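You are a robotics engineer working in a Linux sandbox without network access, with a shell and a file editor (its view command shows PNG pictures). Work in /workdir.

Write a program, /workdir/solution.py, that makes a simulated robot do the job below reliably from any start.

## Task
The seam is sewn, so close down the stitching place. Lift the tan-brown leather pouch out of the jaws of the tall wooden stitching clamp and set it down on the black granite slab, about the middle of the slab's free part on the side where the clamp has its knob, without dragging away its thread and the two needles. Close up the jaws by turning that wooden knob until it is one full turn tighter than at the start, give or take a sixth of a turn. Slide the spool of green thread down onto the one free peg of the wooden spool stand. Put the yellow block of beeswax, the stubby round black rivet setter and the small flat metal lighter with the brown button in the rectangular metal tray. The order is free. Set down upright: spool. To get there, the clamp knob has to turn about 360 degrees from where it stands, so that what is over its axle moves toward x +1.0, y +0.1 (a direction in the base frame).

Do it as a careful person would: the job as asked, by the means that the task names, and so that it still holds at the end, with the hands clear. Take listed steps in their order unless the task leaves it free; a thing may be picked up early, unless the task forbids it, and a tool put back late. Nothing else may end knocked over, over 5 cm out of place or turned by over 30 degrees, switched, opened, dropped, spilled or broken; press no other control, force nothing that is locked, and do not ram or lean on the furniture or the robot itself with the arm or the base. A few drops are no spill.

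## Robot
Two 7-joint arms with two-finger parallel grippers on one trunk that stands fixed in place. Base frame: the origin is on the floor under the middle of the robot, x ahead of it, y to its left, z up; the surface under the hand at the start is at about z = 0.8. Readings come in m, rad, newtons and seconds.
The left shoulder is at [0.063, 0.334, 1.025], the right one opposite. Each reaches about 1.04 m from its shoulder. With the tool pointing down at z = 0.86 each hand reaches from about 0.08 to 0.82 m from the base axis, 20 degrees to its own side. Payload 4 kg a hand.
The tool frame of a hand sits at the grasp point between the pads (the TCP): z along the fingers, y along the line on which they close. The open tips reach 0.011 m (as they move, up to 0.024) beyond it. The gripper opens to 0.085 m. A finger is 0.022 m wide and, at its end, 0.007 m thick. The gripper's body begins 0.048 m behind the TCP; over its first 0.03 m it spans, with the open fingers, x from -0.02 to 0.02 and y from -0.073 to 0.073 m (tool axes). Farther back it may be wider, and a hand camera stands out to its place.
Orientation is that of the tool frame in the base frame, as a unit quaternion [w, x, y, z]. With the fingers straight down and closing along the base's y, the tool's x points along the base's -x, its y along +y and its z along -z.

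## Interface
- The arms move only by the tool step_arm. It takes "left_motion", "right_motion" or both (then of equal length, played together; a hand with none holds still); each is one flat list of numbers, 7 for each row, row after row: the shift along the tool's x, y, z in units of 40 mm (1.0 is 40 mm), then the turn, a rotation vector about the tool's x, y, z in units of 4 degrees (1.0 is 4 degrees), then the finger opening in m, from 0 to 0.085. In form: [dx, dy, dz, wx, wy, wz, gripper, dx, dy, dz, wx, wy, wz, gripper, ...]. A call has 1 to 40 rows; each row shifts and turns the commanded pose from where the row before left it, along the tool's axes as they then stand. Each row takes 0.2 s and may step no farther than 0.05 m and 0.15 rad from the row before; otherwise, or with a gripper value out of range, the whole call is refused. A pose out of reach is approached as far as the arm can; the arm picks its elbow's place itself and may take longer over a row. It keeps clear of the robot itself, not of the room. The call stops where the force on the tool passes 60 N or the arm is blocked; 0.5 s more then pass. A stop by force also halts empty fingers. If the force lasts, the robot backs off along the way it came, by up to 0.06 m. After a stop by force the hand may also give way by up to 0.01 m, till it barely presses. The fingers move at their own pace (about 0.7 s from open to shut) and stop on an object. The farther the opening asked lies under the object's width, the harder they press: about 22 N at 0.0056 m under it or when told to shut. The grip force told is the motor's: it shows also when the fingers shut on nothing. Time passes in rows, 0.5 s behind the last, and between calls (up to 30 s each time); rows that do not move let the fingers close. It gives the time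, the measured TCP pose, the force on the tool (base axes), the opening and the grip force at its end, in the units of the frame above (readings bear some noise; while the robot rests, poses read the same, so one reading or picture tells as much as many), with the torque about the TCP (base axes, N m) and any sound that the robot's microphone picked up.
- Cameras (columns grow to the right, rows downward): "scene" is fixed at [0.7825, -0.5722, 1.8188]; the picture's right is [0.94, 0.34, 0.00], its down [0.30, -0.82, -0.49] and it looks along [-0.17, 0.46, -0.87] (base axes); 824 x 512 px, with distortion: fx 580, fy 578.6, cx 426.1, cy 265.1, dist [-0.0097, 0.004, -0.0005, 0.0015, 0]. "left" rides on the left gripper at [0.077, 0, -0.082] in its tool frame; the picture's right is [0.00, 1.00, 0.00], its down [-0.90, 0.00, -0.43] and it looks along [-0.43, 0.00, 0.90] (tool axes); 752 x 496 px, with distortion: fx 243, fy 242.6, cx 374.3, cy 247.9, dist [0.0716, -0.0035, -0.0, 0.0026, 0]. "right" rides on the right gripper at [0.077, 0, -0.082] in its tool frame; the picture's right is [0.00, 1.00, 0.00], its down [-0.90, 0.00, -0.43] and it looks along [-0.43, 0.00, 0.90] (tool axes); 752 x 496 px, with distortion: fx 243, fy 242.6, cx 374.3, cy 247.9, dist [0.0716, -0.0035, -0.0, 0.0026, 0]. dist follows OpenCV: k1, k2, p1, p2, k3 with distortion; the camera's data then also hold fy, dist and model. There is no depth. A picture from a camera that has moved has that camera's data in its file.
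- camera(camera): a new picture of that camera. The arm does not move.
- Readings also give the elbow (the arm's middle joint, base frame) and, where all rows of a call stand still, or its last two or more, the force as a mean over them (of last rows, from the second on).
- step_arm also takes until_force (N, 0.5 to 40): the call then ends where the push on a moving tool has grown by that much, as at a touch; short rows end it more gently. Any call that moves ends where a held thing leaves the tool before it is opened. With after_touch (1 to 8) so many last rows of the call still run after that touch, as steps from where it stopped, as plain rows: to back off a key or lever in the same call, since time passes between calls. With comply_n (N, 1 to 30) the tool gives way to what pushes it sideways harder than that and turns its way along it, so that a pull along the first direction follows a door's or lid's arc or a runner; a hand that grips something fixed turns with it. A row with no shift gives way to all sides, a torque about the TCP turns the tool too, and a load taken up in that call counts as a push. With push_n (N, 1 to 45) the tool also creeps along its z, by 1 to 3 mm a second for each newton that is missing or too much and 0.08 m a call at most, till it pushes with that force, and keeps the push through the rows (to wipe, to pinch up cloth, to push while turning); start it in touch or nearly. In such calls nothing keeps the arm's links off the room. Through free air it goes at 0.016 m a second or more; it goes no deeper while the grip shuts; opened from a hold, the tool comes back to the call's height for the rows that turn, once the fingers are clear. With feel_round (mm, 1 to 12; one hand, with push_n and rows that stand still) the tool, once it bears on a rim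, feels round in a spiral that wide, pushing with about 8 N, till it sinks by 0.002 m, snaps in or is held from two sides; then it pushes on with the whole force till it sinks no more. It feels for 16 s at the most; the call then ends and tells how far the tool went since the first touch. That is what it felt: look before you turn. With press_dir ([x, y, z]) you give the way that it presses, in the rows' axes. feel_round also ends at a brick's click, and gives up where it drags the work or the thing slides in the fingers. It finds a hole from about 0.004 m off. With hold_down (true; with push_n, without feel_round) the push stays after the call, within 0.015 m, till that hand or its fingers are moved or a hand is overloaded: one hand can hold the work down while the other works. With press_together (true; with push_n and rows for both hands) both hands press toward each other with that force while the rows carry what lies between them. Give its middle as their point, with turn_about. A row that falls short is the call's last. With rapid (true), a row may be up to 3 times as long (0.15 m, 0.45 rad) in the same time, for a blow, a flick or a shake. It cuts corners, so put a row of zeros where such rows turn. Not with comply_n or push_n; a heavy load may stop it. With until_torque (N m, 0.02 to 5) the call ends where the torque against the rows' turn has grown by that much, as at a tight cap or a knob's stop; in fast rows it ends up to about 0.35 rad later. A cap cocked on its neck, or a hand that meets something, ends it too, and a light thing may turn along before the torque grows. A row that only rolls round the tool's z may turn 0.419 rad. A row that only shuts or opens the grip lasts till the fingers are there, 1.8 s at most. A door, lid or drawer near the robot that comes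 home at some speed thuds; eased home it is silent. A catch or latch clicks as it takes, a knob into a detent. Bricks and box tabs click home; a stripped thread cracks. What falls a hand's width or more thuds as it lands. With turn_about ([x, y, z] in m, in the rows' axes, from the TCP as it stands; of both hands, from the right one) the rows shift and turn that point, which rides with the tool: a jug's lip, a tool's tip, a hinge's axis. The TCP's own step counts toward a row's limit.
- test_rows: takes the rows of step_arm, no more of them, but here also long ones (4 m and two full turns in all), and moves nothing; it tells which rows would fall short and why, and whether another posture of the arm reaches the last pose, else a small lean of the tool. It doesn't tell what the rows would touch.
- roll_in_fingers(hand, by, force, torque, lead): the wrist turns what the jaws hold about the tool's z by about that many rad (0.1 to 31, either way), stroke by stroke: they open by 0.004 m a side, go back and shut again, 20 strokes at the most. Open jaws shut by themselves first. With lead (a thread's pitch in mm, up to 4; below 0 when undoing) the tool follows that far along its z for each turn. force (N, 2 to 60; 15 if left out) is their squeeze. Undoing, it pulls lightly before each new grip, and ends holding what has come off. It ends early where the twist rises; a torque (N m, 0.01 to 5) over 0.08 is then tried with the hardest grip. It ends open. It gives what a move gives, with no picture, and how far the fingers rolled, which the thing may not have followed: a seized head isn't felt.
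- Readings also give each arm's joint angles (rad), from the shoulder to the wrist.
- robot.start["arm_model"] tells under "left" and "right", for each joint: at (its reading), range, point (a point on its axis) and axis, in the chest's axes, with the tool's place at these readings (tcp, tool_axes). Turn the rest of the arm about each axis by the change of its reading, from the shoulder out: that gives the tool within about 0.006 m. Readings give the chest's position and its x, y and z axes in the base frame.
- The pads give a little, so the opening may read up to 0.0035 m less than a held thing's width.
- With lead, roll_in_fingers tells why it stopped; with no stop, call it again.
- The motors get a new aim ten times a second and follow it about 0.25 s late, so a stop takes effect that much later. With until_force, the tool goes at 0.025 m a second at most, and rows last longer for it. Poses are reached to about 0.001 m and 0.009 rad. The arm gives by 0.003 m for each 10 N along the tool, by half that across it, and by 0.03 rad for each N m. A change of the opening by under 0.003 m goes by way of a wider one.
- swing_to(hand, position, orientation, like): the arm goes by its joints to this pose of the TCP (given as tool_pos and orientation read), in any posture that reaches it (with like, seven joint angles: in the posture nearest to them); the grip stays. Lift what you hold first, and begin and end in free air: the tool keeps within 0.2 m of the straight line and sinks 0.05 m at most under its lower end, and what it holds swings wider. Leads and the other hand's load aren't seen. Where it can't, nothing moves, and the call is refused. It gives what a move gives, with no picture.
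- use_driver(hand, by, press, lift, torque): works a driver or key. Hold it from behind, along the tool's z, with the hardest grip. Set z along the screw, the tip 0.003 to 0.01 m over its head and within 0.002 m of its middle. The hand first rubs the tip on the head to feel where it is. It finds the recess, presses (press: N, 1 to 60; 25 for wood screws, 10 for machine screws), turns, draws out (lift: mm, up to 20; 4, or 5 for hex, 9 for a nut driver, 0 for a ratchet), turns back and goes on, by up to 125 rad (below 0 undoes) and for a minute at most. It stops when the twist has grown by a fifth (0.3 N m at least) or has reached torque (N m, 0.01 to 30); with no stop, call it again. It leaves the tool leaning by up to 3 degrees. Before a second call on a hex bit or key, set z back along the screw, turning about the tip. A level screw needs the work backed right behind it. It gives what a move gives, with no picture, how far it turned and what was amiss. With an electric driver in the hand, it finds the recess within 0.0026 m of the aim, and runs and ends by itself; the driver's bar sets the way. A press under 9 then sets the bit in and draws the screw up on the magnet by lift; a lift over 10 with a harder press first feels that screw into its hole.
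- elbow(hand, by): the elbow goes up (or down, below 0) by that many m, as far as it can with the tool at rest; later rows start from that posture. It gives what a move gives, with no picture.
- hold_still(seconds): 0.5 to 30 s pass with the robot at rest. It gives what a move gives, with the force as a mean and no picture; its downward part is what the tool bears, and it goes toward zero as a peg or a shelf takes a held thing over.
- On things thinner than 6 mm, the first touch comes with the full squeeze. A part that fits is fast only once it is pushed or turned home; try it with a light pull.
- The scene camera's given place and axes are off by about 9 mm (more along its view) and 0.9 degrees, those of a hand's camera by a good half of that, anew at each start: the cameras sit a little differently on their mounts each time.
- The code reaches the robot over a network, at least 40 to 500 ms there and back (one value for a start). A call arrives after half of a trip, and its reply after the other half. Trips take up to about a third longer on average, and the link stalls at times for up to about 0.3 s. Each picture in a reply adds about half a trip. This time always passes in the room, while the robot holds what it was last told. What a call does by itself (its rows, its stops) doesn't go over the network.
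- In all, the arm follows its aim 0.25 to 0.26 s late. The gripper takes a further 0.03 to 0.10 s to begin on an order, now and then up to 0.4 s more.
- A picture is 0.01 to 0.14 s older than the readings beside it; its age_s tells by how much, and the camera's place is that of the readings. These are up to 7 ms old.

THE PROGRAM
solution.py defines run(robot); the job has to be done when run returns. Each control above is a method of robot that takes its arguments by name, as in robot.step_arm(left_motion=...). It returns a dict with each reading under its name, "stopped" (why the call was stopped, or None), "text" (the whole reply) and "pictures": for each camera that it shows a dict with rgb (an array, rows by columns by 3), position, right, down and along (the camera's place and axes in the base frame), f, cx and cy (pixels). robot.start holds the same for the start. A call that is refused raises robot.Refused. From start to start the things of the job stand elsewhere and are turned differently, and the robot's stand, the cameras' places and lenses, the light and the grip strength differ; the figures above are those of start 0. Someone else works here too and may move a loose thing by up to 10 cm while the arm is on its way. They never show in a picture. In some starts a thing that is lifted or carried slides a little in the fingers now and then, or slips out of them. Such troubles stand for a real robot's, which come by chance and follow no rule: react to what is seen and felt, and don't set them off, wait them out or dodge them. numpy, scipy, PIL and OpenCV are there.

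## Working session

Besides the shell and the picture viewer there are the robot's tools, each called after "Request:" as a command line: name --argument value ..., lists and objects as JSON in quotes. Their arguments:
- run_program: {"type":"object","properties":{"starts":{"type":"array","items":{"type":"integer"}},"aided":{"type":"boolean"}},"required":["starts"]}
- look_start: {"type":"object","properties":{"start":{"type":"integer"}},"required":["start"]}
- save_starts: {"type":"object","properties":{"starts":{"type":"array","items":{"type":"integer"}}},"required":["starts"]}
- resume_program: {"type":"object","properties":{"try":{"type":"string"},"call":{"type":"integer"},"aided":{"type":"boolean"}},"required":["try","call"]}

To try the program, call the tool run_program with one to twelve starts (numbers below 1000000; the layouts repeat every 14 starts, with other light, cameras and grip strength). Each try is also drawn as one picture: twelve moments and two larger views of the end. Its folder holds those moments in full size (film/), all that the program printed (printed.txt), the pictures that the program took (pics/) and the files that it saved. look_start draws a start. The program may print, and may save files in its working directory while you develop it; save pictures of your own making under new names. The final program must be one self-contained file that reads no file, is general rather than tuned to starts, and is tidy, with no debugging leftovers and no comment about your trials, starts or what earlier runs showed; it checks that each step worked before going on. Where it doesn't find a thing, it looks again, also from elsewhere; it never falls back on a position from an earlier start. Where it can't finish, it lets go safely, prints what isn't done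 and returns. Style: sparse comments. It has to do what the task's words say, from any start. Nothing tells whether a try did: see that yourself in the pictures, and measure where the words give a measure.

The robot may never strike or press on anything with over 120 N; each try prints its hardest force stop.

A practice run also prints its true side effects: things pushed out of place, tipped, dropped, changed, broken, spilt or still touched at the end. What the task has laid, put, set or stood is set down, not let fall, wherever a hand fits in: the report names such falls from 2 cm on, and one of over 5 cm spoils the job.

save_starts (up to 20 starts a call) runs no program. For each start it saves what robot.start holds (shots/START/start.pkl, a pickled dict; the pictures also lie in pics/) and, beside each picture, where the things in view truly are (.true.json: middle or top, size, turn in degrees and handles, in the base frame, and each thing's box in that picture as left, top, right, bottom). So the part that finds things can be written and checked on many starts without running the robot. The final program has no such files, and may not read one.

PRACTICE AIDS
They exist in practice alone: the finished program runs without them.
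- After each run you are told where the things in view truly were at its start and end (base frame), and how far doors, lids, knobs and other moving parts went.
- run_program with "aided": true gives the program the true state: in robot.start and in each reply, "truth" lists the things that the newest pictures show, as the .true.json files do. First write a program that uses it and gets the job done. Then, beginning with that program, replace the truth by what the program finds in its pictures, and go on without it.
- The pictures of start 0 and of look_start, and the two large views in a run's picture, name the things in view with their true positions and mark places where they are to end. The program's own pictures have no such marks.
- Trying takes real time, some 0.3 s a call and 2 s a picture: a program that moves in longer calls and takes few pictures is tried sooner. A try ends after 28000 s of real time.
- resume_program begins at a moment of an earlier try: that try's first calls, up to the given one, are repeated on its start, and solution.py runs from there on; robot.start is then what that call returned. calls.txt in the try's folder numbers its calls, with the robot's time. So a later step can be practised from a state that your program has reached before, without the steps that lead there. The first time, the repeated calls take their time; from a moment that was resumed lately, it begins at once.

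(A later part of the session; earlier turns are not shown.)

```bash
cd /workdir && cat src/50_bench.py
```

```text
def standing(match, size, floor):
    return Solid(at_height(match.p, floor + size[2] / 2), size, rot(UP * match.angle))


class Bench:
    """What is known of the things on the bench."""

    def __init__(self):
        self.level = self.slab = self.clamp = self.stand = self.tray = None
        self.free_peg = None
        self.loose, self.rests = {}, {}
        self.stowed = {}

    def middle(self, height):
        return np.array([0.55, 0.1, self.level + height])

    def fill_in(self, views):
        """Find whatever is not known yet."""
        if self.slab is None:
            self.find_slab(views)
        if self.slab and self.clamp is None:
            self.find_clamp(views)
        if self.stand is None:
            self.find_stand(views)
        if self.tray is None:
            self.find_tray(views)

    def find_slab(self, views):
        match = SLAB.find(views, self.middle(0.03) + [0.25, 0, 0], 0.45)[0]
        if match.score > 0.4:
            self.slab = standing(match, (0.304, 0.455, 0.03), self.level)

    def refine_slab(self, view):
        match = SLAB.find([view], self.slab.centre + UP * 0.015, 0.004, self.slab.yaw)[0]
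        if apart(match.p, self.slab.centre) < 0.008:
            self.slab = standing(match, self.slab.half * 2, self.level)

    def find_clamp(self, views):
        """The clamp stands by the slab and leans over it; its own frame has its origin in the knob."""
        views = [view.without([self.slab]) for view in views]
        for match in FOOT.find(views, at_height(self.slab.centre, self.level + 0.017), 0.36, count=6):
            ahead = bearing(self.slab.centre - match.p)
            if match.score > 0.25 and self.slab.distance(match.p) < 0.13 and abs(wrap(match.angle - ahead, np.pi)) < 0.7:
                axes = rot(UP * (ahead + wrap(match.angle - ahead, np.pi)))
                self.clamp = Solid(match.p + axes @ [0.0955, -0.0505, 0.063], (0.064, 0.028, 0.064), axes)
                return

    def find_stand(self, views):
        match = BOARD.find(views, self.middle(0.014), 0.55)[0]
        stand = standing(match, (0.38, 0.07, 0.014), self.level)
        tops = [stand.centre + stand.axes @ [along, 0, 0.054] for along in PEGS]
        free = [i for i, top in enumerate(tops) if FLANGE.find(views, top, 0.004)[0].score < 0.45]
        if match.score > 0.55 and len(free) <= 1:
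            self.stand, self.free_peg = stand, free[0] if free else None

    def peg(self, i):
        """Where a peg stands on the board."""
        return self.stand.centre + self.stand.axes @ [PEGS[i], 0, 0.007]

    def refine_stand(self, view):
        """Set the stand's place by the spools next to the free peg."""
        others = sorted(range(len(PEGS)), key=lambda i: abs(i - self.free_peg))[1:3]
        tops = [self.peg(i) + UP * 0.047 for i in others]
        shifts = [match.p - top for top in tops for match in FLANGE.find([view], top, 0.006) if match.score > 0.5]
        if shifts:
            self.stand.centre += np.mean(shifts, axis=0)
        return bool(shifts)

    def find_tray(self, views, reach=None):
        """Find the tray anywhere, or again within reach of where it was; there a part of its rim is enough."""
        origin = self.tray.centre + UP * 0.015 if reach else self.middle(0.03)
        match = TRAY.find(views, origin, reach or 0.6)[0]
        print('  tray', round(match.score, 2), (match.p - origin).round(4))  # DEBUG
        found = match.score > (0.3 if reach and apart(match.p, origin) < 0.008 else 0.6)
        if found:
            before = self.tray.yaw if self.tray else bearing(match.p - [0.06, -0.33, 0]) - np.pi / 2
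            self.tray = standing(match._replace(angle=before + wrap(match.angle - before, np.pi)), (0.13, 0.09, 0.03), self.level)
        return found

    def find_loose(self, name, views, near=None, reach=0.6):
        known = [self.slab, self.tray] + self.stand_parts() + [solid for other, solid in self.loose.items() if other != name]
        masked = [view.without(filter(None, known)) for view in views]
        found = []
        for rest in RESTS[name]:
            origin = self.middle(rest.plane) if near is None else at_height(near, self.level + rest.plane)
            found += [(match.score - rest.least, match, rest) for match in rest.pattern.find(masked, origin, reach, count=3)]
        print('  find', name, [(round(m.score, 2), m.p[:2].round(4).tolist(), round(m.angle / DEG)) for _, m, _ in sorted(found, key=lambda f: -f[0])[:2]])  # DEBUG
        for margin, match, rest in sorted(found, key=lambda f: -f[0]):
            if margin > 0 and (name != "spool" or near is not None or self.green(match.p, views)):
                self.loose[name], self.rests[name] = standing(match, rest.size, self.level), rest
                return True
        return False

    @staticmethod
    def green(top, views):
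        sides = [(view, top + unit(at_height(view.p - top, 0)) * 0.017) for view in views]
        return any(view.tone_at(side - np.outer([0.022, 0.028, 0.034], UP))[1] < -0.3 for view, side in sides)

    def stand_parts(self):
        if self.stand is None:
            return []
        return [self.stand] + [self.stand.part((along, 0, 0.031), (0.01, 0.01, 0.048) if i == self.free_peg else (0.041, 0.041, 0.048))
                               for i, along in enumerate(PEGS)]

    def clamp_parts(self):
        if self.clamp is None:
            return []
        jaws = self.clamp.part((0.04, 0.048, 0.055), (0.34, 0.072, 0.055))
        jaws.axes = jaws.axes @ rot([0, -45 * DEG, 0])
        return [self.clamp, jaws, self.clamp.part((-0.0955, 0.0505, -0.071), (0.127, 0.169, 0.018)),
                self.clamp.part((-0.065, 0.048, -0.045), (0.08, 0.135, 0.06)), self.clamp.part((0.145, 0.044, 0.172), (0.11, 0.045, 0.07))]

    def room_in_tray(self, points):
        """How far points, given in the tray's frame, are from its walls and from what lies in it."""
        room = np.where(points[..., 2] < 0.018, -plate(0.124, 0.084, 0.007)(points[..., 0], points[..., 1]), 1)
        return functools.reduce(np.minimum, (solid.distance(points) for solid in self.stowed.values()), room)

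    def solids(self, but=None):
        loose = [solid for name, solid in self.loose.items() if name != but]
        return list(filter(None, [self.slab, self.tray])) + self.clamp_parts() + self.stand_parts() + loose
```

```bash
cd /workdir && cat src/60_hands.py
```

```text
# Ahead of the shoulder, outward of it, height, yaw outward and tilt.
SURVEY = [(0.32, 0.10, 1.22, 0, 28), (0.28, 0.02, 1.14, 50, 3), (0.42, -0.08, 1.13, -10, 52), (0.32, -0.22, 1.15, -75, 10),
          (0.38, -0.26, 1.24, -10, 30)]
SECOND_SURVEY = [(0.42, 0.02, 1.2, 20, 35), (0.22, -0.1, 1.16, -20, 15), (0.34, 0.12, 1.16, 40, 30), (0.42, -0.2, 1.2, -35, 40)]

Grasp = namedtuple("Grasp", "arm p R opening width")
# What a hand holds: its name, its box in the tool frame, its width between the pads and a pose in which to put it down safely.
Load = namedtuple("Load", "name solid width haven")


def corners(solid):
    return solid.centre + np.array(list(itertools.product((-1, 0, 1), repeat=3))) * solid.half @ solid.axes.T


def in_hand(solid, p, R):
    return Solid((solid.centre - p) @ R, solid.half * 2, R.T @ solid.axes)


def hand_for(held, centre, axes):
    """The tool pose that brings a held box to this place."""
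    R = axes @ held.axes.T
    return centre - R @ held.centre, R


class Hands:
    """Moving about the bench, looking, and taking hold of loose things."""

    def __init__(self, robot):
        self.robot = robot
        self.arms = Arm(robot, "left"), Arm(robot, "right")
        self.bench = Bench()
        self.overview = []

    def room(self, arm, p, R, solids=None, **hand):
        return arm.room(p, R, self.bench.solids() if solids is None else solids, self.bench.level, **hand)

    def travel(self, arm, p, R):
        """Go to a pose by the lowest and shortest way that keeps clear of everything known."""
        other = self.arms[arm is self.arms[0]]
        if np.linalg.norm(other.p - other.home[0]) > 0.03 and p is not arm.home[0]:
            self.park(other)
        solids = self.bench.solids() + [Solid(other.p + UP * 0.15, (0.2, 0.2, 0.36), np.eye(3))]
        (p0, R0), load = arm.aim, corners(arm.load.solid) if arm.load else None
        needed = min([0.015] + [self.room(arm, *end, solids, load=load) - 0.002 for end in ((p0, R0), (p, R))])
        low = self.bench.level + 0.085 if apart(p, p0) > 0.1 else 0
        nearest = min([p0[0], p[0]] + [solid.centre[0] for solid in self.bench.solids()]) if arm.load else 0.25
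        vias = [None] + [np.array([x, y, 0]) for x in np.arange(nearest, 0.8, 0.06) for y in np.linspace(p0[1], p[1], 7)]

        def cost(route):
            rise, via = route
            return 5 * rise + (apart(p0, p) if via is None else apart(p0, via) + apart(via, p) + 0.01)

        for rise, via in sorted(itertools.product((0, 0.03, 0.07, 0.15, 0.28), vias), key=cost):
            z0, z1 = (max(q[2], max(low, min(p0[2], p[2])) + rise) for q in (p0, p))
            poses = [(at_height(p0, z0), R0), (at_height(p, z1), R), (p, R)]
            if via is not None:
                turning = arm.way(poses[:2])
                poses.insert(1, (at_height(via, (z0 + z1) / 2), turning[len(turning) // 2][1]))
            way = arm.way(poses)
            if all(self.room(arm, *pose, solids, load=load) >= max(needed, -0.5) for pose in way[::-1]):
                arm.path(way, rest=3)
                return self.check_hold(arm)
        raise Trouble(f"no clear way for the {arm.side} arm")

    def park(self, arm):
        if np.linalg.norm(arm.p - arm.home[0]) > 0.02:
            try:
                self.travel(arm, *arm.home)
            except Trouble:
                arm.shift(unit(at_height(arm.shoulder - arm.p, 0)) * 0.08 + UP * 0.1)
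        arm.unwind()

    def survey(self, places):
        """Pictures of the whole bench from both hands; the first ones also tell how the cameras sit."""
        views, levels = [], []
        for arm in self.arms:
            if self.bench.level is None:
                arm.unwind()
            else:
                self.park(arm)
        for arm in self.arms:
            arm.grip, own = OPEN, []
            for x, y, z, yaw, tilt in places:
                pose = at_height(arm.shoulder + [x, y * arm.sign, 0], z), downward(yaw * DEG * arm.sign, tilt * DEG)
                arm.path(arm.way([pose]), rest=3)
                own.append(arm.look())
            arm.path(arm.way([arm.home]))
            if self.bench.level is None:
                arm.mount, level = calibrate(own)
                levels.append(level)
            views += own
        if levels:
            self.bench.level = np.mean(levels)
        self.overview = views
        return views

    def locate(self, *wanted):
        """Survey the bench, from further places if need be, until these parts of it are known; gives the pictures."""
        views = []
        for places in (SURVEY, SECOND_SURVEY, None):
            missing = [name for name in wanted if getattr(self.bench, name) is None]
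            if not missing:
                return views
            if places is None:
                raise Trouble(f"the {missing[0]} is nowhere to be seen")
            views += self.survey(places)
            self.bench.fill_in(views)

    def look_at(self, point, height, arm=None, R=None):
        """A picture from about straight above a point."""
        arms = [arm] if arm else sorted(self.arms, key=lambda a: apart(a.shoulder, point))
        for back, extra, arm in itertools.product((0, 0.04, 0.1), (0, 0.03, 0.07), arms):
            out = bearing(point - arm.shoulder)
            leans = [downward(out + turn * DEG, tilt * DEG) for tilt in (10, 25, 0, 40) for turn in (0, 45, -45, 90, -90)]
            for axes in ([] if R is None else [R]) + leans:
                p = point + UP * (height + extra) - heading(out) * back - axes @ CAMERA
                if self.room(arm, p, axes) > 0.015:
                    self.travel(arm, p, axes)
                    return arm.look()
        raise Trouble("no place to look from")

    def seek(self, name):
        """Look for a loose thing near where it was, then all over the bench."""
        bench = self.bench
        near = bench.loose.pop(name, None)
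        if near and bench.find_loose(name, [self.look_at(near.centre, 0.3)], near.centre, 0.22):
            return
        if not any(bench.find_loose(name, self.survey(places)) for places in (SURVEY, SECOND_SURVEY)):
            raise Trouble(f"the {name} is nowhere to be seen")

    def grasps(self, name, arms):
        """The grasps of a loose thing that are within reach and clear of its neighbours, the best first."""
        solid, rest, solids = self.bench.loose[name], self.bench.rests[name], self.bench.solids(but=name)
        floor, options = solid.centre[2] - solid.half[2], []
        for arm, grip, flip, tilt in itertools.product(arms, rest.grips, (0, 180), (0, 12, 22, 32)):
            R = downward(solid.yaw + (grip.turn + flip) * DEG, tilt * DEG)
            lowest = floor + max(0.0025, rest.size[2] - 0.034) + 0.011 * np.sin(tilt * DEG)
            depth = (solid.centre[2] - lowest) / -R[2, 2] - tip_reach(grip.width)
            p = solid.centre + solid.axes @ [grip.along, grip.across, 0] + R[:, 2] * depth
            for spare in (0.016, 0.011, 0.007):
                room = min(self.room(arm, p + UP * up, R, solids, opening=grip.width + spare) for up in (0, 0.02, 0.065))
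                if room > 0.002:
                    cost = grip.cost + tilt / 20 + abs(arm.twist(p, R)[1]) / 2 + apart(p, arm.shoulder) - 400 * min(room, spare / 2)
                    options.append((cost, Grasp(arm, p, R, grip.width + spare, grip.width)))
        return [grasp for _, grasp in sorted(options, key=lambda option: option[0])]

    def choose(self, name, places, arms):
        """The best grasp for which one of the places, each a function of arm, held box and width, has a pose to put the thing down in."""
        solid, grasps = self.bench.loose[name], self.grasps(name, arms)
        return next((g for place in places for g in grasps if place(g.arm, in_hand(solid, g.p, g.R), g.width)), None)

    def pick(self, name, *places):
        """Look closely, take hold and lift; gives the arm that holds the thing."""
        bench = self.bench
        if name not in bench.loose:
            self.seek(name)
        for _ in range(7):
            grasp, before = self.choose(name, places, self.arms), bench.loose[name].centre
            view = self.look_at(before, 0.17, *((grasp.arm, grasp.R) if grasp else ()))
            if bench.slab.distance(before) < 0.05:
                bench.refine_slab(view)
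            if not bench.find_loose(name, [view], before, 0.11):
                self.seek(name)
            elif apart(bench.loose[name].centre, before) < 0.015:
                for other, solid in list(bench.loose.items()):
                    if other != name and apart(solid.centre, before) < 0.16:
                        bench.find_loose(other, [view], solid.centre, 0.11)
                grasp = grasp and self.choose(name, places, [grasp.arm]) or self.choose(name, places, self.arms)
                if grasp is None:
                    self.make_way(name)
                elif self.take(name, grasp):
                    return grasp.arm
        raise Trouble(f"no hold on the {name}")

    def spare_pose(self, arm, held, width):
        """A bare spot of the bench within easy reach of both arms."""
        bench, solids = self.bench, self.bench.solids()
        middle = np.array([0.42, 0, bench.level])
        spots = [middle + [x, y, 0] for x in np.arange(-0.12, 0.19, 0.03) for y in np.arange(-0.3, 0.31, 0.03)]
        around = np.array([heading(k * 45 * DEG) * r for k in range(8) for r in (0.02, 0.05)])
        for spot in sorted(spots, key=lambda spot: apart(spot, middle)):
            if min(solid.distance(spot) for solid in solids) > 0.06 and all(bare(*tone) for tone in tones_at(self.overview, spot + around)):
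                poses = [hand_for(held, spot + UP * held.half[2], rot(UP * turn * DEG)) for turn in range(0, 360, 30)]
                poses = [(p, R) for p, R in poses if min(self.room(arm, p + UP * up, R, opening=width + 0.01) for up in (0, 0.06)) > 0.01]
                if poses:
                    return min(poses, key=lambda pose: abs(arm.twist(*pose)[1]))
        return None

    def fetch(self, name, *places):
        """Pick a thing up so that it can go to one of the places; if need be, it changes hands by way of the bench."""
        for _ in range(3):
            arm = self.pick(name, *places, self.spare_pose)
            load = arm.load
            if any(place(arm, load.solid, load.width) for place in places):
                return arm
            print('  relay', name)  # DEBUG
            arm.load = load._replace(haven=self.spare_pose(arm, load.solid, load.width) or load.haven)
            self.put_down(arm)
        raise Trouble(f"no hand can bring the {name} to its place")

    def put_down(self, arm):
        p, R = arm.load.haven
        if apart(arm.p, p) > 0.01:
            self.travel(arm, p + UP * 0.04, R)
        arm.feel(-UP * (arm.p[2] - p[2] + 0.006), 3)
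        self.let_go(arm)

    def let_go(self, arm):
        """Open the hand, and note where to look for what it held."""
        name, held = arm.load.name, arm.load.solid
        centre = at_height(arm.p + arm.R @ held.centre, self.bench.level + held.half[2])
        self.bench.loose[name] = Solid(centre, held.half * 2, rot(UP * bearing(arm.R @ held.axes[:, 0])))
        self.release(arm, 0.008, 0.06)

    def take(self, name, grasp):
        bench, arm = self.bench, grasp.arm
        solid, rest = bench.loose[name], bench.rests[name]
        over = min(rest.size[2], 0.034) + 0.012
        print('  take', name, arm.side, grasp.p.round(4), np.round(arm.twist(grasp.p, grasp.R)[0] / DEG), round(arm.twist(grasp.p, grasp.R)[1] / DEG), grasp.opening)  # DEBUG
        arm.fingers(grasp.opening)
        self.travel(arm, grasp.p + UP * over, grasp.R)
        arm.trim(grasp.p + UP * over, grasp.R)
        top = at_height(solid.centre, solid.centre[2] - solid.half[2] + rest.plane)
        match = rest.pattern.find([arm.look().without([bench.slab])], top, 0.012, solid.yaw, 0.2)[0]
        print('  again', round(match.score, 2), (match.p - top).round(4), round((match.angle - solid.yaw) / DEG))  # DEBUG
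        if match.score < 0.5 * rest.least or apart(match.p, top) > 0.008:
            return False
        touched = arm.feel(-UP * over)
        if touched: print('  touched', (arm.p - grasp.p).round(4), arm.force)  # DEBUG
        if not touched or arm.p[2] < grasp.p[2] + 0.004:
            if touched:
                arm.shift(UP * 0.002)
            arm.fingers(0)
            print('  grip', touched, (arm.p - grasp.p).round(4), arm.width, arm.force)  # DEBUG
            if -0.007 < arm.width - grasp.width < 0.004:
                arm.load = Load(name, in_hand(bench.loose.pop(name), grasp.p, grasp.R), arm.width, (grasp.p, grasp.R))
                arm.shift(UP * 0.04, step=0.012)
                self.check_hold(arm)
                return True
            arm.fingers(grasp.opening)
        arm.shift(UP * over, step=0.01)
        return False

    @staticmethod
    def holds(arm):
        return arm.width > max(0.5 * arm.load.width, arm.load.width - 0.008)

    def check_hold(self, arm):
        if arm.load and not self.holds(arm):
            raise Trouble(f"the {arm.load.name} slipped out")

    def lower(self, arm, p, R, over, shifts, slack):
        """Feel the load down to a pose, and try beside it where it meets something early; gives the height that is left."""
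        arm.move(p + UP * over, R, rest=2)
        arm.trim(p + UP * over, R)
        start, tried = arm.aim[0], []

        def probe(shift):
            arm.path([(at_height(arm.aim[0], start[2]), arm.aim[1]), (start + shift, arm.aim[1])], step=0.012, rest=1)
            touched = arm.feel(-UP * (over + 0.007), 3)
            print('  down', touched, (arm.p - p).round(4), arm.width, arm.force)  # DEBUG
            self.check_hold(arm)
            return arm.p[2] - p[2] if touched else -1

        for shift in [np.zeros(3)] + shifts:
            tried.append((probe(shift), shift))
            if tried[-1][0] < slack:
                return tried[-1][0]
        return probe(min(tried, key=lambda t: t[0])[1])

    def release(self, arm, spare, rise):
        arm.fingers(arm.width + spare)
        arm.load = None
        arm.shift(UP * rise, step=0.01)

    def make_way(self, name):
        """Roll the setter off the slab's side with the shut finger tips, so that a finger fits in between."""
        bench, solid = self.bench, self.bench.loose[name]
        if name != "setter" or bench.slab.distance(solid.centre) > 0.035:
            raise Trouble(f"no room to grip the {name}")
        away = max((solid.axes[:, 1] * side for side in (1, -1)), key=lambda d: bench.slab.distance(solid.centre + d * 0.01))
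        lead = np.clip(bench.slab.distance(solid.centre) - 0.016, -0.002, 0.005)
        top = solid.centre - solid.axes[:, 0] * 0.009 + UP * solid.half[2] - away * lead
        for tilt, flip, arm in itertools.product((8, 15, 22, 32), (0, np.pi), self.arms):
            R = downward(solid.yaw + flip, tilt * DEG)
            p = top - R @ [-0.011, 0, tip_reach(0)]
            if min(self.room(arm, p + UP * up, R, bench.solids(but=name), opening=0) for up in (0, 0.03)) > 0.002:
                arm.fingers(0)
                self.travel(arm, p + UP * 0.025, R)
                arm.trim(p + UP * 0.025, R)
                if arm.feel(-UP * 0.029, 3) and abs(arm.p[2] - p[2]) < 0.005:
                    print('  roll', arm.side, tilt, (arm.p - p).round(4), arm.force)  # DEBUG
                    pressed = arm.p - UP * 0.0012
                    arm.path([(pressed, R), (pressed + away * 2 * (lead + 0.006), R)], step=0.002, rest=1)
                    print('  rolled', (arm.p - p).round(4), arm.force)  # DEBUG
                    arm.shift(UP * 0.004, step=0.001)
                arm.shift(UP * 0.03)
                return arm.fingers(0.04)
        raise Trouble(f"the {name} is out of reach")
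```

```bash
cd /workdir && cat src/70_job.py src/z_debug.py; cat tmp/sub.py tmp/lib.py tmp/p.sh tmp/t2.py
```

```text
TURN = 360 * DEG
POUCH = (0.108, 0.012, 0.052)


class Job(Hands):
    def __init__(self, robot):
        super().__init__(robot)
        self.pouch_out = False
        self.turned, self.stroke, self.phase = 0.0, 0.0, None

    def look_round(self):
        views = self.locate("slab", "clamp")
        for name in RESTS:
            self.bench.find_loose(name, views)
        bench = self.bench  # DEBUG
        print('level', bench.level, 'knob', bench.clamp.centre.round(4), round(bench.clamp.yaw / DEG, 1), 'peg', bench.stand and bench.peg(bench.free_peg).round(4), 'tray', bench.tray and bench.tray.centre.round(4))  # DEBUG

    def pouch_goal(self):
        """The middle of the slab's free part beside the knob."""
        slab, clamp = self.bench.slab, self.bench.clamp
        axes = rot(UP * (clamp.yaw + wrap(slab.yaw - clamp.yaw, np.pi)))
        knob = (clamp.centre - slab.centre) @ axes
        return slab.centre + axes @ [0.04, (knob[1] - slab.half[1]) / 2 - 0.004, slab.half[2]]

    def pouch_plan(self, pouch, arms):
        """A grasp of the pouch's free end from which it can be lifted out and leant down on the slab."""
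        solids, goal = self.bench.solids(), self.pouch_goal()
        p = pouch.centre + pouch.axes @ [-0.042, 0.0003, 0.014]
        for lean, pitch, swing, arm in itertools.product((45, 38), (42, 36, 30), (0, -15, 15), arms):
            R = downward(pouch.yaw - BEND, (90 - pitch) * DEG)
            axes = rot(UP * swing * DEG) @ pouch.axes
            leant = axes @ rot([lean * DEG, 0, 0])
            down = hand_for(in_hand(pouch, p, R), goal + axes[:, 1] * 0.016 + leant[:, 2] * pouch.half[2], leant)
            above = [(p - R[:, 2] * 0.06, R), (p + UP * 0.065, R), (p + UP * 0.065 - pouch.axes[:, 1] * 0.1, R)]
            if all(arm.posture(*pose) for pose in above) and self.room(arm, *down, solids, opening=0.004) > 0.003:
                print('  pouch plan', arm.side, lean, pitch, swing)  # DEBUG
                return arm, p, R, down
        raise Trouble("the pouch is out of reach")

    def see_pouch(self, arm, pouch, p, R):
        """Look at the pouch's face and along its upper edge; tells whether it is in the jaws, and corrects its place."""
        across = pouch.axes[:, 1]
        self.travel(arm, p - R[:, 2] * 0.07 - across * 0.06, rot(UP * 28 * DEG) @ R)
        views = [arm.look()]
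        face = views[0].tone_at([pouch.centre + pouch.axes @ [x, -0.003, z] for x in (-0.04, -0.03) for z in (0, 0.01)])
        print('  face', face.round(2))  # DEBUG
        if not tanned(*face):
            return False
        arm.move(p - R[:, 2] * 0.06, R, rest=3)
        bend = pouch.centre + pouch.axes @ [-0.015, -0.0045, 0.026]
        match = SEAM.scan(views + [arm.look()], bend, np.eye(3), 0.006, [pouch.yaw], 0.0005)[0]
        print('  seam', round(match.score, 2), ((match.p - bend) @ pouch.axes).round(4))  # DEBUG
        if match.score > 0.85:
            pouch.centre += across * ((match.p - bend) @ across)
        return True

    def lift_pouch(self):
        clamp = self.bench.clamp
        ahead, across = clamp.axes[:, 0], clamp.axes[:, 1]
        pouch = clamp.part((0.1473, 0.0345, 0.18), POUCH)
        arm, p, R, _ = self.pouch_plan(pouch, sorted(self.arms, key=lambda a: apart(a.shoulder, clamp.centre - across * 0.1)))
        arm.fingers(0.04)
        if not self.see_pouch(arm, pouch, p, R):
            raise Trouble("the pouch is not seen in the jaws")
        arm, p, R, down = self.pouch_plan(pouch, [arm])
        arm.fingers(0.028)
        arm.move(p - R[:, 2] * 0.045, R, rest=2)
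        arm.trim(p - R[:, 2] * 0.045, R)
        if arm.feel(R[:, 2] * 0.045):
            arm.shift(-R[:, 2] * 0.04, step=0.01)
            raise Trouble("the fingers met something on their way to the pouch")
        arm.fingers(0.012)
        arm.fingers(0)
        print('  pouch grip', arm.width, arm.force)  # DEBUG
        if not 0.0015 < arm.width < 0.009:
            arm.fingers(0.028)
            arm.shift(-R[:, 2] * 0.05, step=0.01)
            raise Trouble("no hold on the pouch")
        arm.load = Load("pouch", in_hand(pouch, p, R), arm.width, (p, R))
        if arm.feel(UP * 0.06, 15):
            raise Trouble("the pouch sticks in the jaws")
        self.check_hold(arm)
        arm.load = arm.load._replace(haven=down)
        self.pouch_out = True
        arm.shift(ahead * 0.02, step=0.01)
        arm.shift(-across * 0.1, step=0.012)
        self.check_hold(arm)
        arm.path(arm.way([(down[0] + UP * 0.04, down[1])]), step=0.015, turn=0.08, rest=2)
        self.check_hold(arm)
        t = arm.feel(-UP * 0.05, 3)
        print('  pouch down', t, (arm.p - down[0]).round(4), arm.width)  # DEBUG
        arm.fingers(0.016)
        arm.load = None
        arm.shift(-ahead * 0.02 - across * 0.03, step=0.004)
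        arm.shift(UP * 0.08 - across * 0.02)
        arm.fingers(OPEN)
        self.look_at(self.pouch_goal(), 0.2)
        self.park(arm)

    def knob_pose(self, angle, back=0.0):
        """The hand on the knob's star, slanting down at it so as to clear the bench, and turned with it."""
        knob, axle = self.bench.clamp.centre, self.bench.clamp.axes[:, 1]
        R = rot(axle * angle) @ frame(rot(axle * -30 * DEG) @ (axle * np.cos(18 * DEG) - UP * np.sin(18 * DEG)), UP)
        return knob + axle * (0.002 - back) - R[:, 2] * 0.017, R

    def read_knob(self, arm, reach):
        """See the star's place and phase, and count how far it has turned since it was last seen."""
        clamp = self.bench.clamp
        face = clamp.centre - clamp.axes[:, 1] * 0.0135
        match = STAR.find([arm.look()], face, reach, axes=np.column_stack([clamp.axes[:, 0], UP, -clamp.axes[:, 1]]))[0]
        print('  star', round(match.score, 2), ((match.p - face) @ clamp.axes).round(4), round(match.angle / DEG, 1), round(self.turned / DEG), arm.joints.round(1), arm.elbow[2])  # DEBUG
        if match.score < 0.35:
            raise Trouble("the knob's star is not seen")
        if self.phase is not None:
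            self.turned += self.stroke + wrap(self.phase - match.angle - self.stroke, STAR.period)
        self.phase, self.stroke = match.angle, 0.0
        return match.p - face

    def turn_knob(self):
        if not self.pouch_out:
            raise Trouble("the pouch is still in the jaws")
        start, axle = -5 * DEG, self.bench.clamp.axes[:, 1]
        arm = next((a for a in self.arms if all(a.posture(*self.knob_pose(start, back)) for back in (0, 0.08))), None)
        if arm is None:
            raise Trouble("the knob is out of reach")
        arm.fingers(OPEN)
        self.travel(arm, *self.knob_pose(start, 0.075))
        arm.raise_elbow()
        arm.shift(np.zeros(3), rest=2)
        self.bench.clamp.centre += self.read_knob(arm, 0.01)
        for _ in range(20):
            left = TURN - self.turned
            if left < 10 * DEG:
                break
            stroke = min(left + 2 * DEG, 40 * DEG)
            arm.move(*self.knob_pose(start, 0.03), rest=1)
            arm.trim(*self.knob_pose(start, 0.03))
            if arm.feel(axle * 0.03, 5):
                arm.shift(-axle * 0.05)
                raise Trouble("the fingers met something on their way to the knob")
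            offset = arm.aim[0] - self.knob_pose(start)[0]
            arm.fingers(0.045)
            w = arm.width  # DEBUG
            if arm.width > 0.05:
                self.stroke = stroke / 2
                poses = [self.knob_pose(start + stroke * t) for t in np.linspace(0, 1, 9)[1:]]
                t = arm.path([(p + offset, R) for p, R in poses], until_torque=1.0)
                print('  stroke', w, arm.width, t, arm.force, arm.joints.round(1))  # DEBUG
            arm.fingers(OPEN)
            arm.path([(arm.aim[0] - axle * 0.035, arm.aim[1]), self.knob_pose(start, 0.05)], rest=2)
            self.read_knob(arm, 0.004)
        arm.shift(-axle * 0.04)
        self.park(arm)
        if abs(self.turned - TURN) > 30 * DEG:
            raise Trouble(f"the knob has turned {self.turned / DEG:.0f} degrees")

    def peg_pose(self, arm, held, width):
        """The spool on the free peg, with the fingers clear of its neighbours and the camera toward them."""
        bench, solids = self.bench, self.bench.solids(but="spool")
        peg = bench.peg(bench.free_peg)
        row = unit(bench.peg(len(PEGS) - 1 - bench.free_peg) - peg)
        poses = [hand_for(held, peg + UP * 0.0235, rot(UP * turn * DEG)) for turn in range(0, 360, 10)]
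        poses = [(p, R) for p, R in poses if R[:, 0] @ row > 0.5 and arm.posture(p + UP * 0.07, R)]
        rooms = [self.room(arm, p, R, solids, opening=width + 0.01) for p, R in poses]
        return max((pose for pose, room in zip(poses, rooms) if room > 0.004), key=lambda pose: -abs(arm.twist(*pose)[1]), default=None)

    def seat_spool(self):
        self.locate("stand")
        bench = self.bench
        if bench.free_peg is None:
            return
        arm = self.fetch("spool", self.peg_pose)
        p, R = self.peg_pose(arm, arm.load.solid, arm.load.width)
        self.travel(arm, p + UP * 0.068, R)
        before = bench.stand.centre.copy()
        if not bench.refine_stand(arm.look()):
            bench.stand = None
            raise Trouble("the spool stand is not where it was")
        print('  stand', (bench.stand.centre - before).round(4), bench.peg(bench.free_peg).round(4), round(arm.twist(p, R)[1] / DEG))  # DEBUG
        x, y = unit(at_height(R[:, 0], 0)), R[:, 1]
        beside = [0.004 * (x * i + y * j) for i, j in ((1, 0), (-1, 0), (0, 1), (0, -1), (2, 0), (-2, 0), (3, 0), (-3, 0))]
        if not -0.006 < self.lower(arm, p + bench.stand.centre - before, R, 0.06, beside, 0.02) < 0.02:
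            arm.shift(UP * (p[2] + 0.068 - arm.p[2]), step=0.01)
            raise Trouble("the spool does not go onto the peg")
        self.release(arm, 0.01, 0.07)
        top = bench.peg(bench.free_peg) + UP * 0.047
        match = FLANGE.find([arm.look()], top, 0.008)[0]
        print('  seated', round(match.score, 2), (match.p - top).round(4))  # DEBUG
        if match.score < 0.4 or apart(match.p, top) > 0.006:
            bench.stand = None
            raise Trouble("the spool is not seen on its peg")
        bench.free_peg = None

    def tray_pose(self, arm, held, width, least=-0.002):
        """A place in the tray with room for the fingers; the first things go into the corners of one long side."""
        bench, tray = self.bench, self.bench.tray
        spheres = hand_spheres(round(width + 0.004, 3))
        points = np.r_[spheres[spheres[:, 3] == 0, :3], corners(held)]
        spots = np.array(list(itertools.product(np.arange(-22, 23) * 0.002, np.arange(-14, 15) * 0.002, [held.half[2] - 0.011])))
        pull, options = ((1, 1, 0), (-1, 1, 0), (0, 0, 0))[len(bench.stowed)], []
        for turn in (0, 90, 180, 270):
            p, R = hand_for(held, np.zeros(3), rot(UP * turn * DEG))
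            if width * abs(R[1, 1]) > 0.046:
                continue  # the opening fingers would wedge between the long walls
            room = bench.room_in_tray(spots[:, None] + p + points @ R.T).min(1)
            worth = 20 * np.minimum(room, 0.0035 if any(pull) else 0.008) + spots @ pull + 0.02 * abs(R[0, 1])
            best = worth.argmax()
            pose = tray.centre + tray.axes @ (spots[best] + p), tray.axes @ R
            solids = [solid for solid in bench.solids() if solid is not tray]
            if all(self.room(arm, pose[0] + UP * up, pose[1], solids, opening=width + 0.006) > 0.003 for up in (0, 0.06)):
                options.append((worth[best] - 0.002 * abs(arm.twist(*pose)[1]), room[best], pose))
        _, room, pose = max(options, key=lambda option: option[0], default=(0, -1, None))
        self.dbg_room = room  # DEBUG
        return pose if room > least else None

    def stow(self, name):
        self.locate("tray")
        bench = self.bench
        arm = self.fetch(name, functools.partial(self.tray_pose, least=0.002), self.tray_pose)
        held, seen = arm.load.solid, None
        for _ in range(4):
            pose = self.tray_pose(arm, held, arm.load.width)
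            if pose is None:
                raise Trouble(f"no place for the {name} in the tray")
            p, R = pose
            if seen is not None and np.linalg.norm(seen - corners(bench.tray), axis=1).max() < 0.01:
                break
            self.travel(arm, p + UP * 0.06, R)
            seen = corners(bench.tray)
            if not bench.find_tray([arm.look()], 0.12):
                bench.tray = None
                raise Trouble("the tray is not where it was")
        print('  spot', ((p + R @ held.centre - bench.tray.centre) @ bench.tray.axes).round(3), round(self.dbg_room, 4), round(wrap(bearing(R[:, 0]) - bench.tray.yaw) / DEG), 'tray', bench.tray.centre.round(4), round(bench.tray.yaw / DEG, 1))  # DEBUG
        self.travel(arm, p + UP * 0.05, R)
        x = unit(at_height(R[:, 0], 0))
        x *= np.sign(x @ (bench.tray.centre - p - R @ held.centre))
        if not -0.006 < self.lower(arm, p, R, 0.04, [x * 0.004, R[:, 1] * 0.004, R[:, 1] * -0.004, x * 0.01], 0.008) < 0.016:
            arm.shift(UP * 0.025)
            raise Trouble(f"the {name} does not go down into the tray")
        laid = Solid(at_height(arm.p, p[2]) + R @ held.centre, held.half * 2, R @ held.axes)
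        self.release(arm, 0.006, 0.07)
        bench.stowed[name] = in_hand(laid, bench.tray.centre, bench.tray.axes)
        view = self.look_at(bench.tray.centre, 0.19, arm, R)
        ok = bench.find_tray([view], 0.02)  # DEBUG
        for n in bench.stowed:  # DEBUG
            m = RESTS[n][0].pattern.find([view], bench.tray.centre + UP * (RESTS[n][0].plane - 0.011), 0.06, count=2)  # DEBUG
            print('  in tray', ok, bench.tray.centre.round(4), n, [(round(k.score, 2), ((k.p - bench.tray.centre) @ bench.tray.axes)[:2].round(3).tolist()) for k in m])  # DEBUG

    def recover(self):
        """Put down what a hand still holds: where it is safe, or else right below."""
        for arm in self.arms:
            if arm.load and self.holds(arm):
                with contextlib.suppress(Trouble, self.robot.Refused):
                    self.put_down(arm)
            if arm.load and self.holds(arm):
                with contextlib.suppress(Trouble, self.robot.Refused):
                    arm.feel(-UP * (arm.p[2] - self.bench.level - 0.015), 3)
            if arm.load:
                arm.look()  # DEBUG
                self.robot.camera(camera="scene")  # DEBUG
                with contextlib.suppress(Trouble, self.robot.Refused):
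                    self.let_go(arm)
                arm.load = None


def run(robot):
    job = Job(robot)
    steps = {
        "lay the pouch on the slab": job.lift_pouch,
        "turn the knob": job.turn_knob,
        "put the spool on its peg": job.seat_spool,
        "put the wax in the tray": lambda: job.stow("wax"),
        "put the lighter in the tray": lambda: job.stow("lighter"),
        "put the setter in the tray": lambda: job.stow("setter"),
    }
    job.look_round()
    for label, step in steps.items():
        for _ in range(3):
            try:
                print('##', label)  # DEBUG
                step()
                break
            except (Trouble, robot.Refused) as trouble:
                print(f"{label}: {trouble}")
                print('!!', trouble)  # DEBUG
                job.recover()
    for arm in job.arms:
        job.park(arm)


def dbg(*a):
    with open('dbg.txt', 'a') as f:
        print(*a, file=f)
np.set_printoptions(suppress=True, linewidth=200)
import pickle
_look = Arm.look
_looks = []
def look(self):
    held = self.load and (self.load.solid.centre, self.load.solid.half, self.load.solid.axes)
    _looks.append((self.side, self.p, self.R, self.width, self.mount, held))
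    pickle.dump(_looks, open('looks.pkl', 'wb'))
    dbg('    [pic', len(_looks) - 1, self.side + ']') if len(_looks) > 10 else None
    return _look(self)
Arm.look = look
def sub(f,a,b,n=1):
    f='/workdir/src/'+f if '/' not in f else f
    s=open(f).read(); assert s.count(a)==n,(f,a,s.count(a)); open(f,'w').write(s.replace(a,b))
def cut(f,a,b,new):
    f='/workdir/src/'+f
    s=open(f).read(); i=s.index(a); j=s.index(b,i+1) if b else len(s); open(f,'w').write(s[:i]+new+s[j:])
import glob,pickle,json,os,sys,time
for f in sorted(glob.glob('/workdir/src/[1-9]*.py')): exec(compile(open(f).read(),f,'exec'))
np.set_printoptions(precision=4, suppress=True, linewidth=170)
def data(run):
    d=pickle.load(open(f'/workdir/runs/{run}/data.pkl','rb')); V={}
    cf=f'/workdir/tmp/cal_{run}.pkl'; cal=pickle.load(open(cf,'rb')) if os.path.exists(cf) else None
    for k,v in d.items():
        if k in('truth','peg'): continue
        V[k]=View(v[1],(v[3],v[4]),v[2],cal[v[0]][0] if cal else np.zeros(6)); V[k].side=v[0]
    if not cal:
        cal={s:calibrate([V[s+str(i)] for i in range(5)]) for s in('left','right')}; pickle.dump(cal,open(cf,'wb')); return data(run)
    d['level']=np.mean([c[1] for c in cal.values()]); d['cal']=cal
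    d['survey']=[V[s+str(i)] for s in('left','right') for i in range(5)]
    d['T']={k.split()[-1]:(np.array(t['centre']),t.get('yaw',0)*DEG) for k,t in d['truth'].items() if k in('unstitched key pouch','clamp knob','thread spool','beeswax block','rivet setter','scrap tray','mini lighter')}
    return d,V
def save(f,rgb): cv2.imwrite(f,np.ascontiguousarray(rgb[...,::-1]))
def grid(ims,cols,sc=1):
    ims=[cv2.resize(i if i.ndim==3 else np.dstack([i]*3),None,fx=sc,fy=sc,interpolation=cv2.INTER_AREA if sc<1 else cv2.INTER_CUBIC) for i in ims]
    h=max(i.shape[0] for i in ims); w=max(i.shape[1] for i in ims)
    ims=[cv2.copyMakeBorder(i,0,h-i.shape[0]+2,0,w-i.shape[1]+2,0) for i in ims]
    while len(ims)%cols: ims.append(ims[0]*0)
    return np.vstack([np.hstack(ims[i:i+cols]) for i in range(0,len(ims),cols)])
RUNS=[('006' if i in(0,4) else '007')+f'_start{i}' for i in range(14)]

def slice_(vs,o,u,v,ru,rv,res,med=True):
    A,B=np.meshgrid(np.arange(*ru,res),np.arange(rv[1],rv[0],-res)); P=o+A[...,None]*u+B[...,None]*v
    a=[]
    for w in vs:
        uv=w.project(P); a.append(np.where((sample(w.clear,uv)>250)[...,None],sample(w.tone,uv),np.nan))
    import warnings; warnings.simplefilter('ignore')
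    return np.nan_to_num((np.nanmedian if med else np.nanmean)(np.array(a),0),nan=-3)
def show(t,ru=None,rv=None,res=None,tick=0.01):
    im=np.clip(np.exp(t@np.linalg.inv(TONES).T*0.8)*[215,200,195],0,255).astype(np.uint8)
    if ru:
        for a in np.arange(np.ceil(ru[0]/tick),ru[1]/tick):
            for b in np.arange(np.ceil(rv[0]/tick),rv[1]/tick):
                x,y=int(round((a*tick-ru[0])/res)),int(round((rv[1]-b*tick)/res))
                cv2.circle(im,(x,y),2 if a==0 and b==0 else 1 if a%5==0 and b%5==0 else 0,(255,0,0) if a==0 or b==0 else (0,255,255),-1)
    return im
EX=heading(3.4*DEG); EY=np.cross(UP,EX)
def pics(run): return [f for f in sorted(glob.glob(f'/workdir/runs/{run}/pics/*.png')) if not os.path.basename(f).startswith('000') and 'scene' not in f]
def looks(run):
    L=pickle.load(open(f'/workdir/runs/{run}/looks.pkl','rb')); out=[]
    mounts={l[0]:l[4] for l in L}
    for f,(side,p,R,w,m,held) in zip(pics(run),L):
        pic=json.load(open(f[:-4]+'.json')); pic['rgb']=cv2.imread(f)[...,::-1]
        v=View(pic,(p,R),w,mounts[side])
        if held: v=v.without([Solid(p+R@held[0],held[1]*2+0.006,R@held[2])])
        v.tool=(p,R); v.held=held; out.append(v)
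    return out
#!/bin/bash
# p.sh run cols scale idx[@crop]...
r=$1; c=$2; s=$3; shift 3; fs=($(ls /workdir/runs/$r/pics/*.png | grep -v -e '/000_' -e scene)); a=()
for i in "$@"; do n=${i%%@*}; x=""; [[ $i == *@* ]] && x="@${i#*@}"; a+=("${fs[$n]}$x"); done
python /workdir/tmp/mont.py /workdir/tmp/a.png $c $s 0.8 "${a[@]}"
exec(open('tmp/lib.py').read())
import builtins
real=builtins.print
def print(*a): pass
class Fake:
    class Refused(Exception): pass
    def __init__(s,n): s.start=pickle.load(open(f'/workdir/shots/{n}/start.pkl','rb'))
def world(n):
    r=RUNS[n]; cf=f'/workdir/tmp/bench_{n}.pkl'
    job=Job(Fake(n))
    if os.path.exists(cf): job.bench=pickle.load(open(cf,'rb'))
    else:
        d,V=data(r); b=job.bench; b.level=d['level']; b.fill_in(d['survey'])
        for k in RESTS: b.find_loose(k,d['survey'])
        b.rests={}; pickle.dump(b,open(cf,'wb'))
    job.bench.rests={k:RESTS[k][0] for k in RESTS}
    return job
if __name__=='__main__':
  for n in range(14):
    job=world(n); b=job.bench; out=[]
    s=b.loose['setter']
    if not job.grasps('setter',job.arms): s.centre-=s.axes[:,1]*0.018*np.sign(s.axes[1,1]); out.append('roll')
    for name in ('spool','wax','lighter','setter'):
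        t=time.time(); place=job.peg_pose if name=='spool' else job.tray_pose
        g=job.choose(name,[place] if name=='spool' else [functools.partial(place,least=0.002),place],job.arms)
        if g is None: out.append(f'{name} NONE({len(job.grasps(name,job.arms))})'); continue
        held=in_hand(b.loose.pop(name),g.p,g.R); p,R=place(g.arm,held,g.width)
        o=f"{name} {g.arm.side[0]} w{g.width*1000:.0f} t{np.linalg.norm(g.arm.twist(g.p,g.R)[0])/DEG:.0f} tw{g.arm.twist(p,R)[1]/DEG:.0f}"
        if name!='spool':
            b.stowed[name]=in_hand(Solid(p+R@held.centre,held.half*2,R@held.axes),b.tray.centre,b.tray.axes)
            o+=f" {(b.stowed[name].centre[:2]*1000).round().astype(int).tolist()} y{b.stowed[name].yaw/DEG:.0f} r{job.dbg_room*1000:.1f}"
        out.append(o+f" {time.time()-t:.0f}s")
    real(n,' | '.join(out),flush=True)
    pouch=b.clamp.part((0.1473, 0.0345, 0.18), POUCH)
    arm,p,R,down=job.pouch_plan(pouch, sorted(job.arms, key=lambda a: apart(a.shoulder, b.clamp.centre - EY * 0.1)))
    real('    pouch',arm.side,np.round(arm.twist(*down)[0]/DEG),(job.pouch_goal()-b.clamp.centre).round(3), job.room(arm,p - R[:, 2] * 0.07 - EY * 0.06, rot(UP * 28 * DEG) @ R,opening=0.04).round(3))
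```

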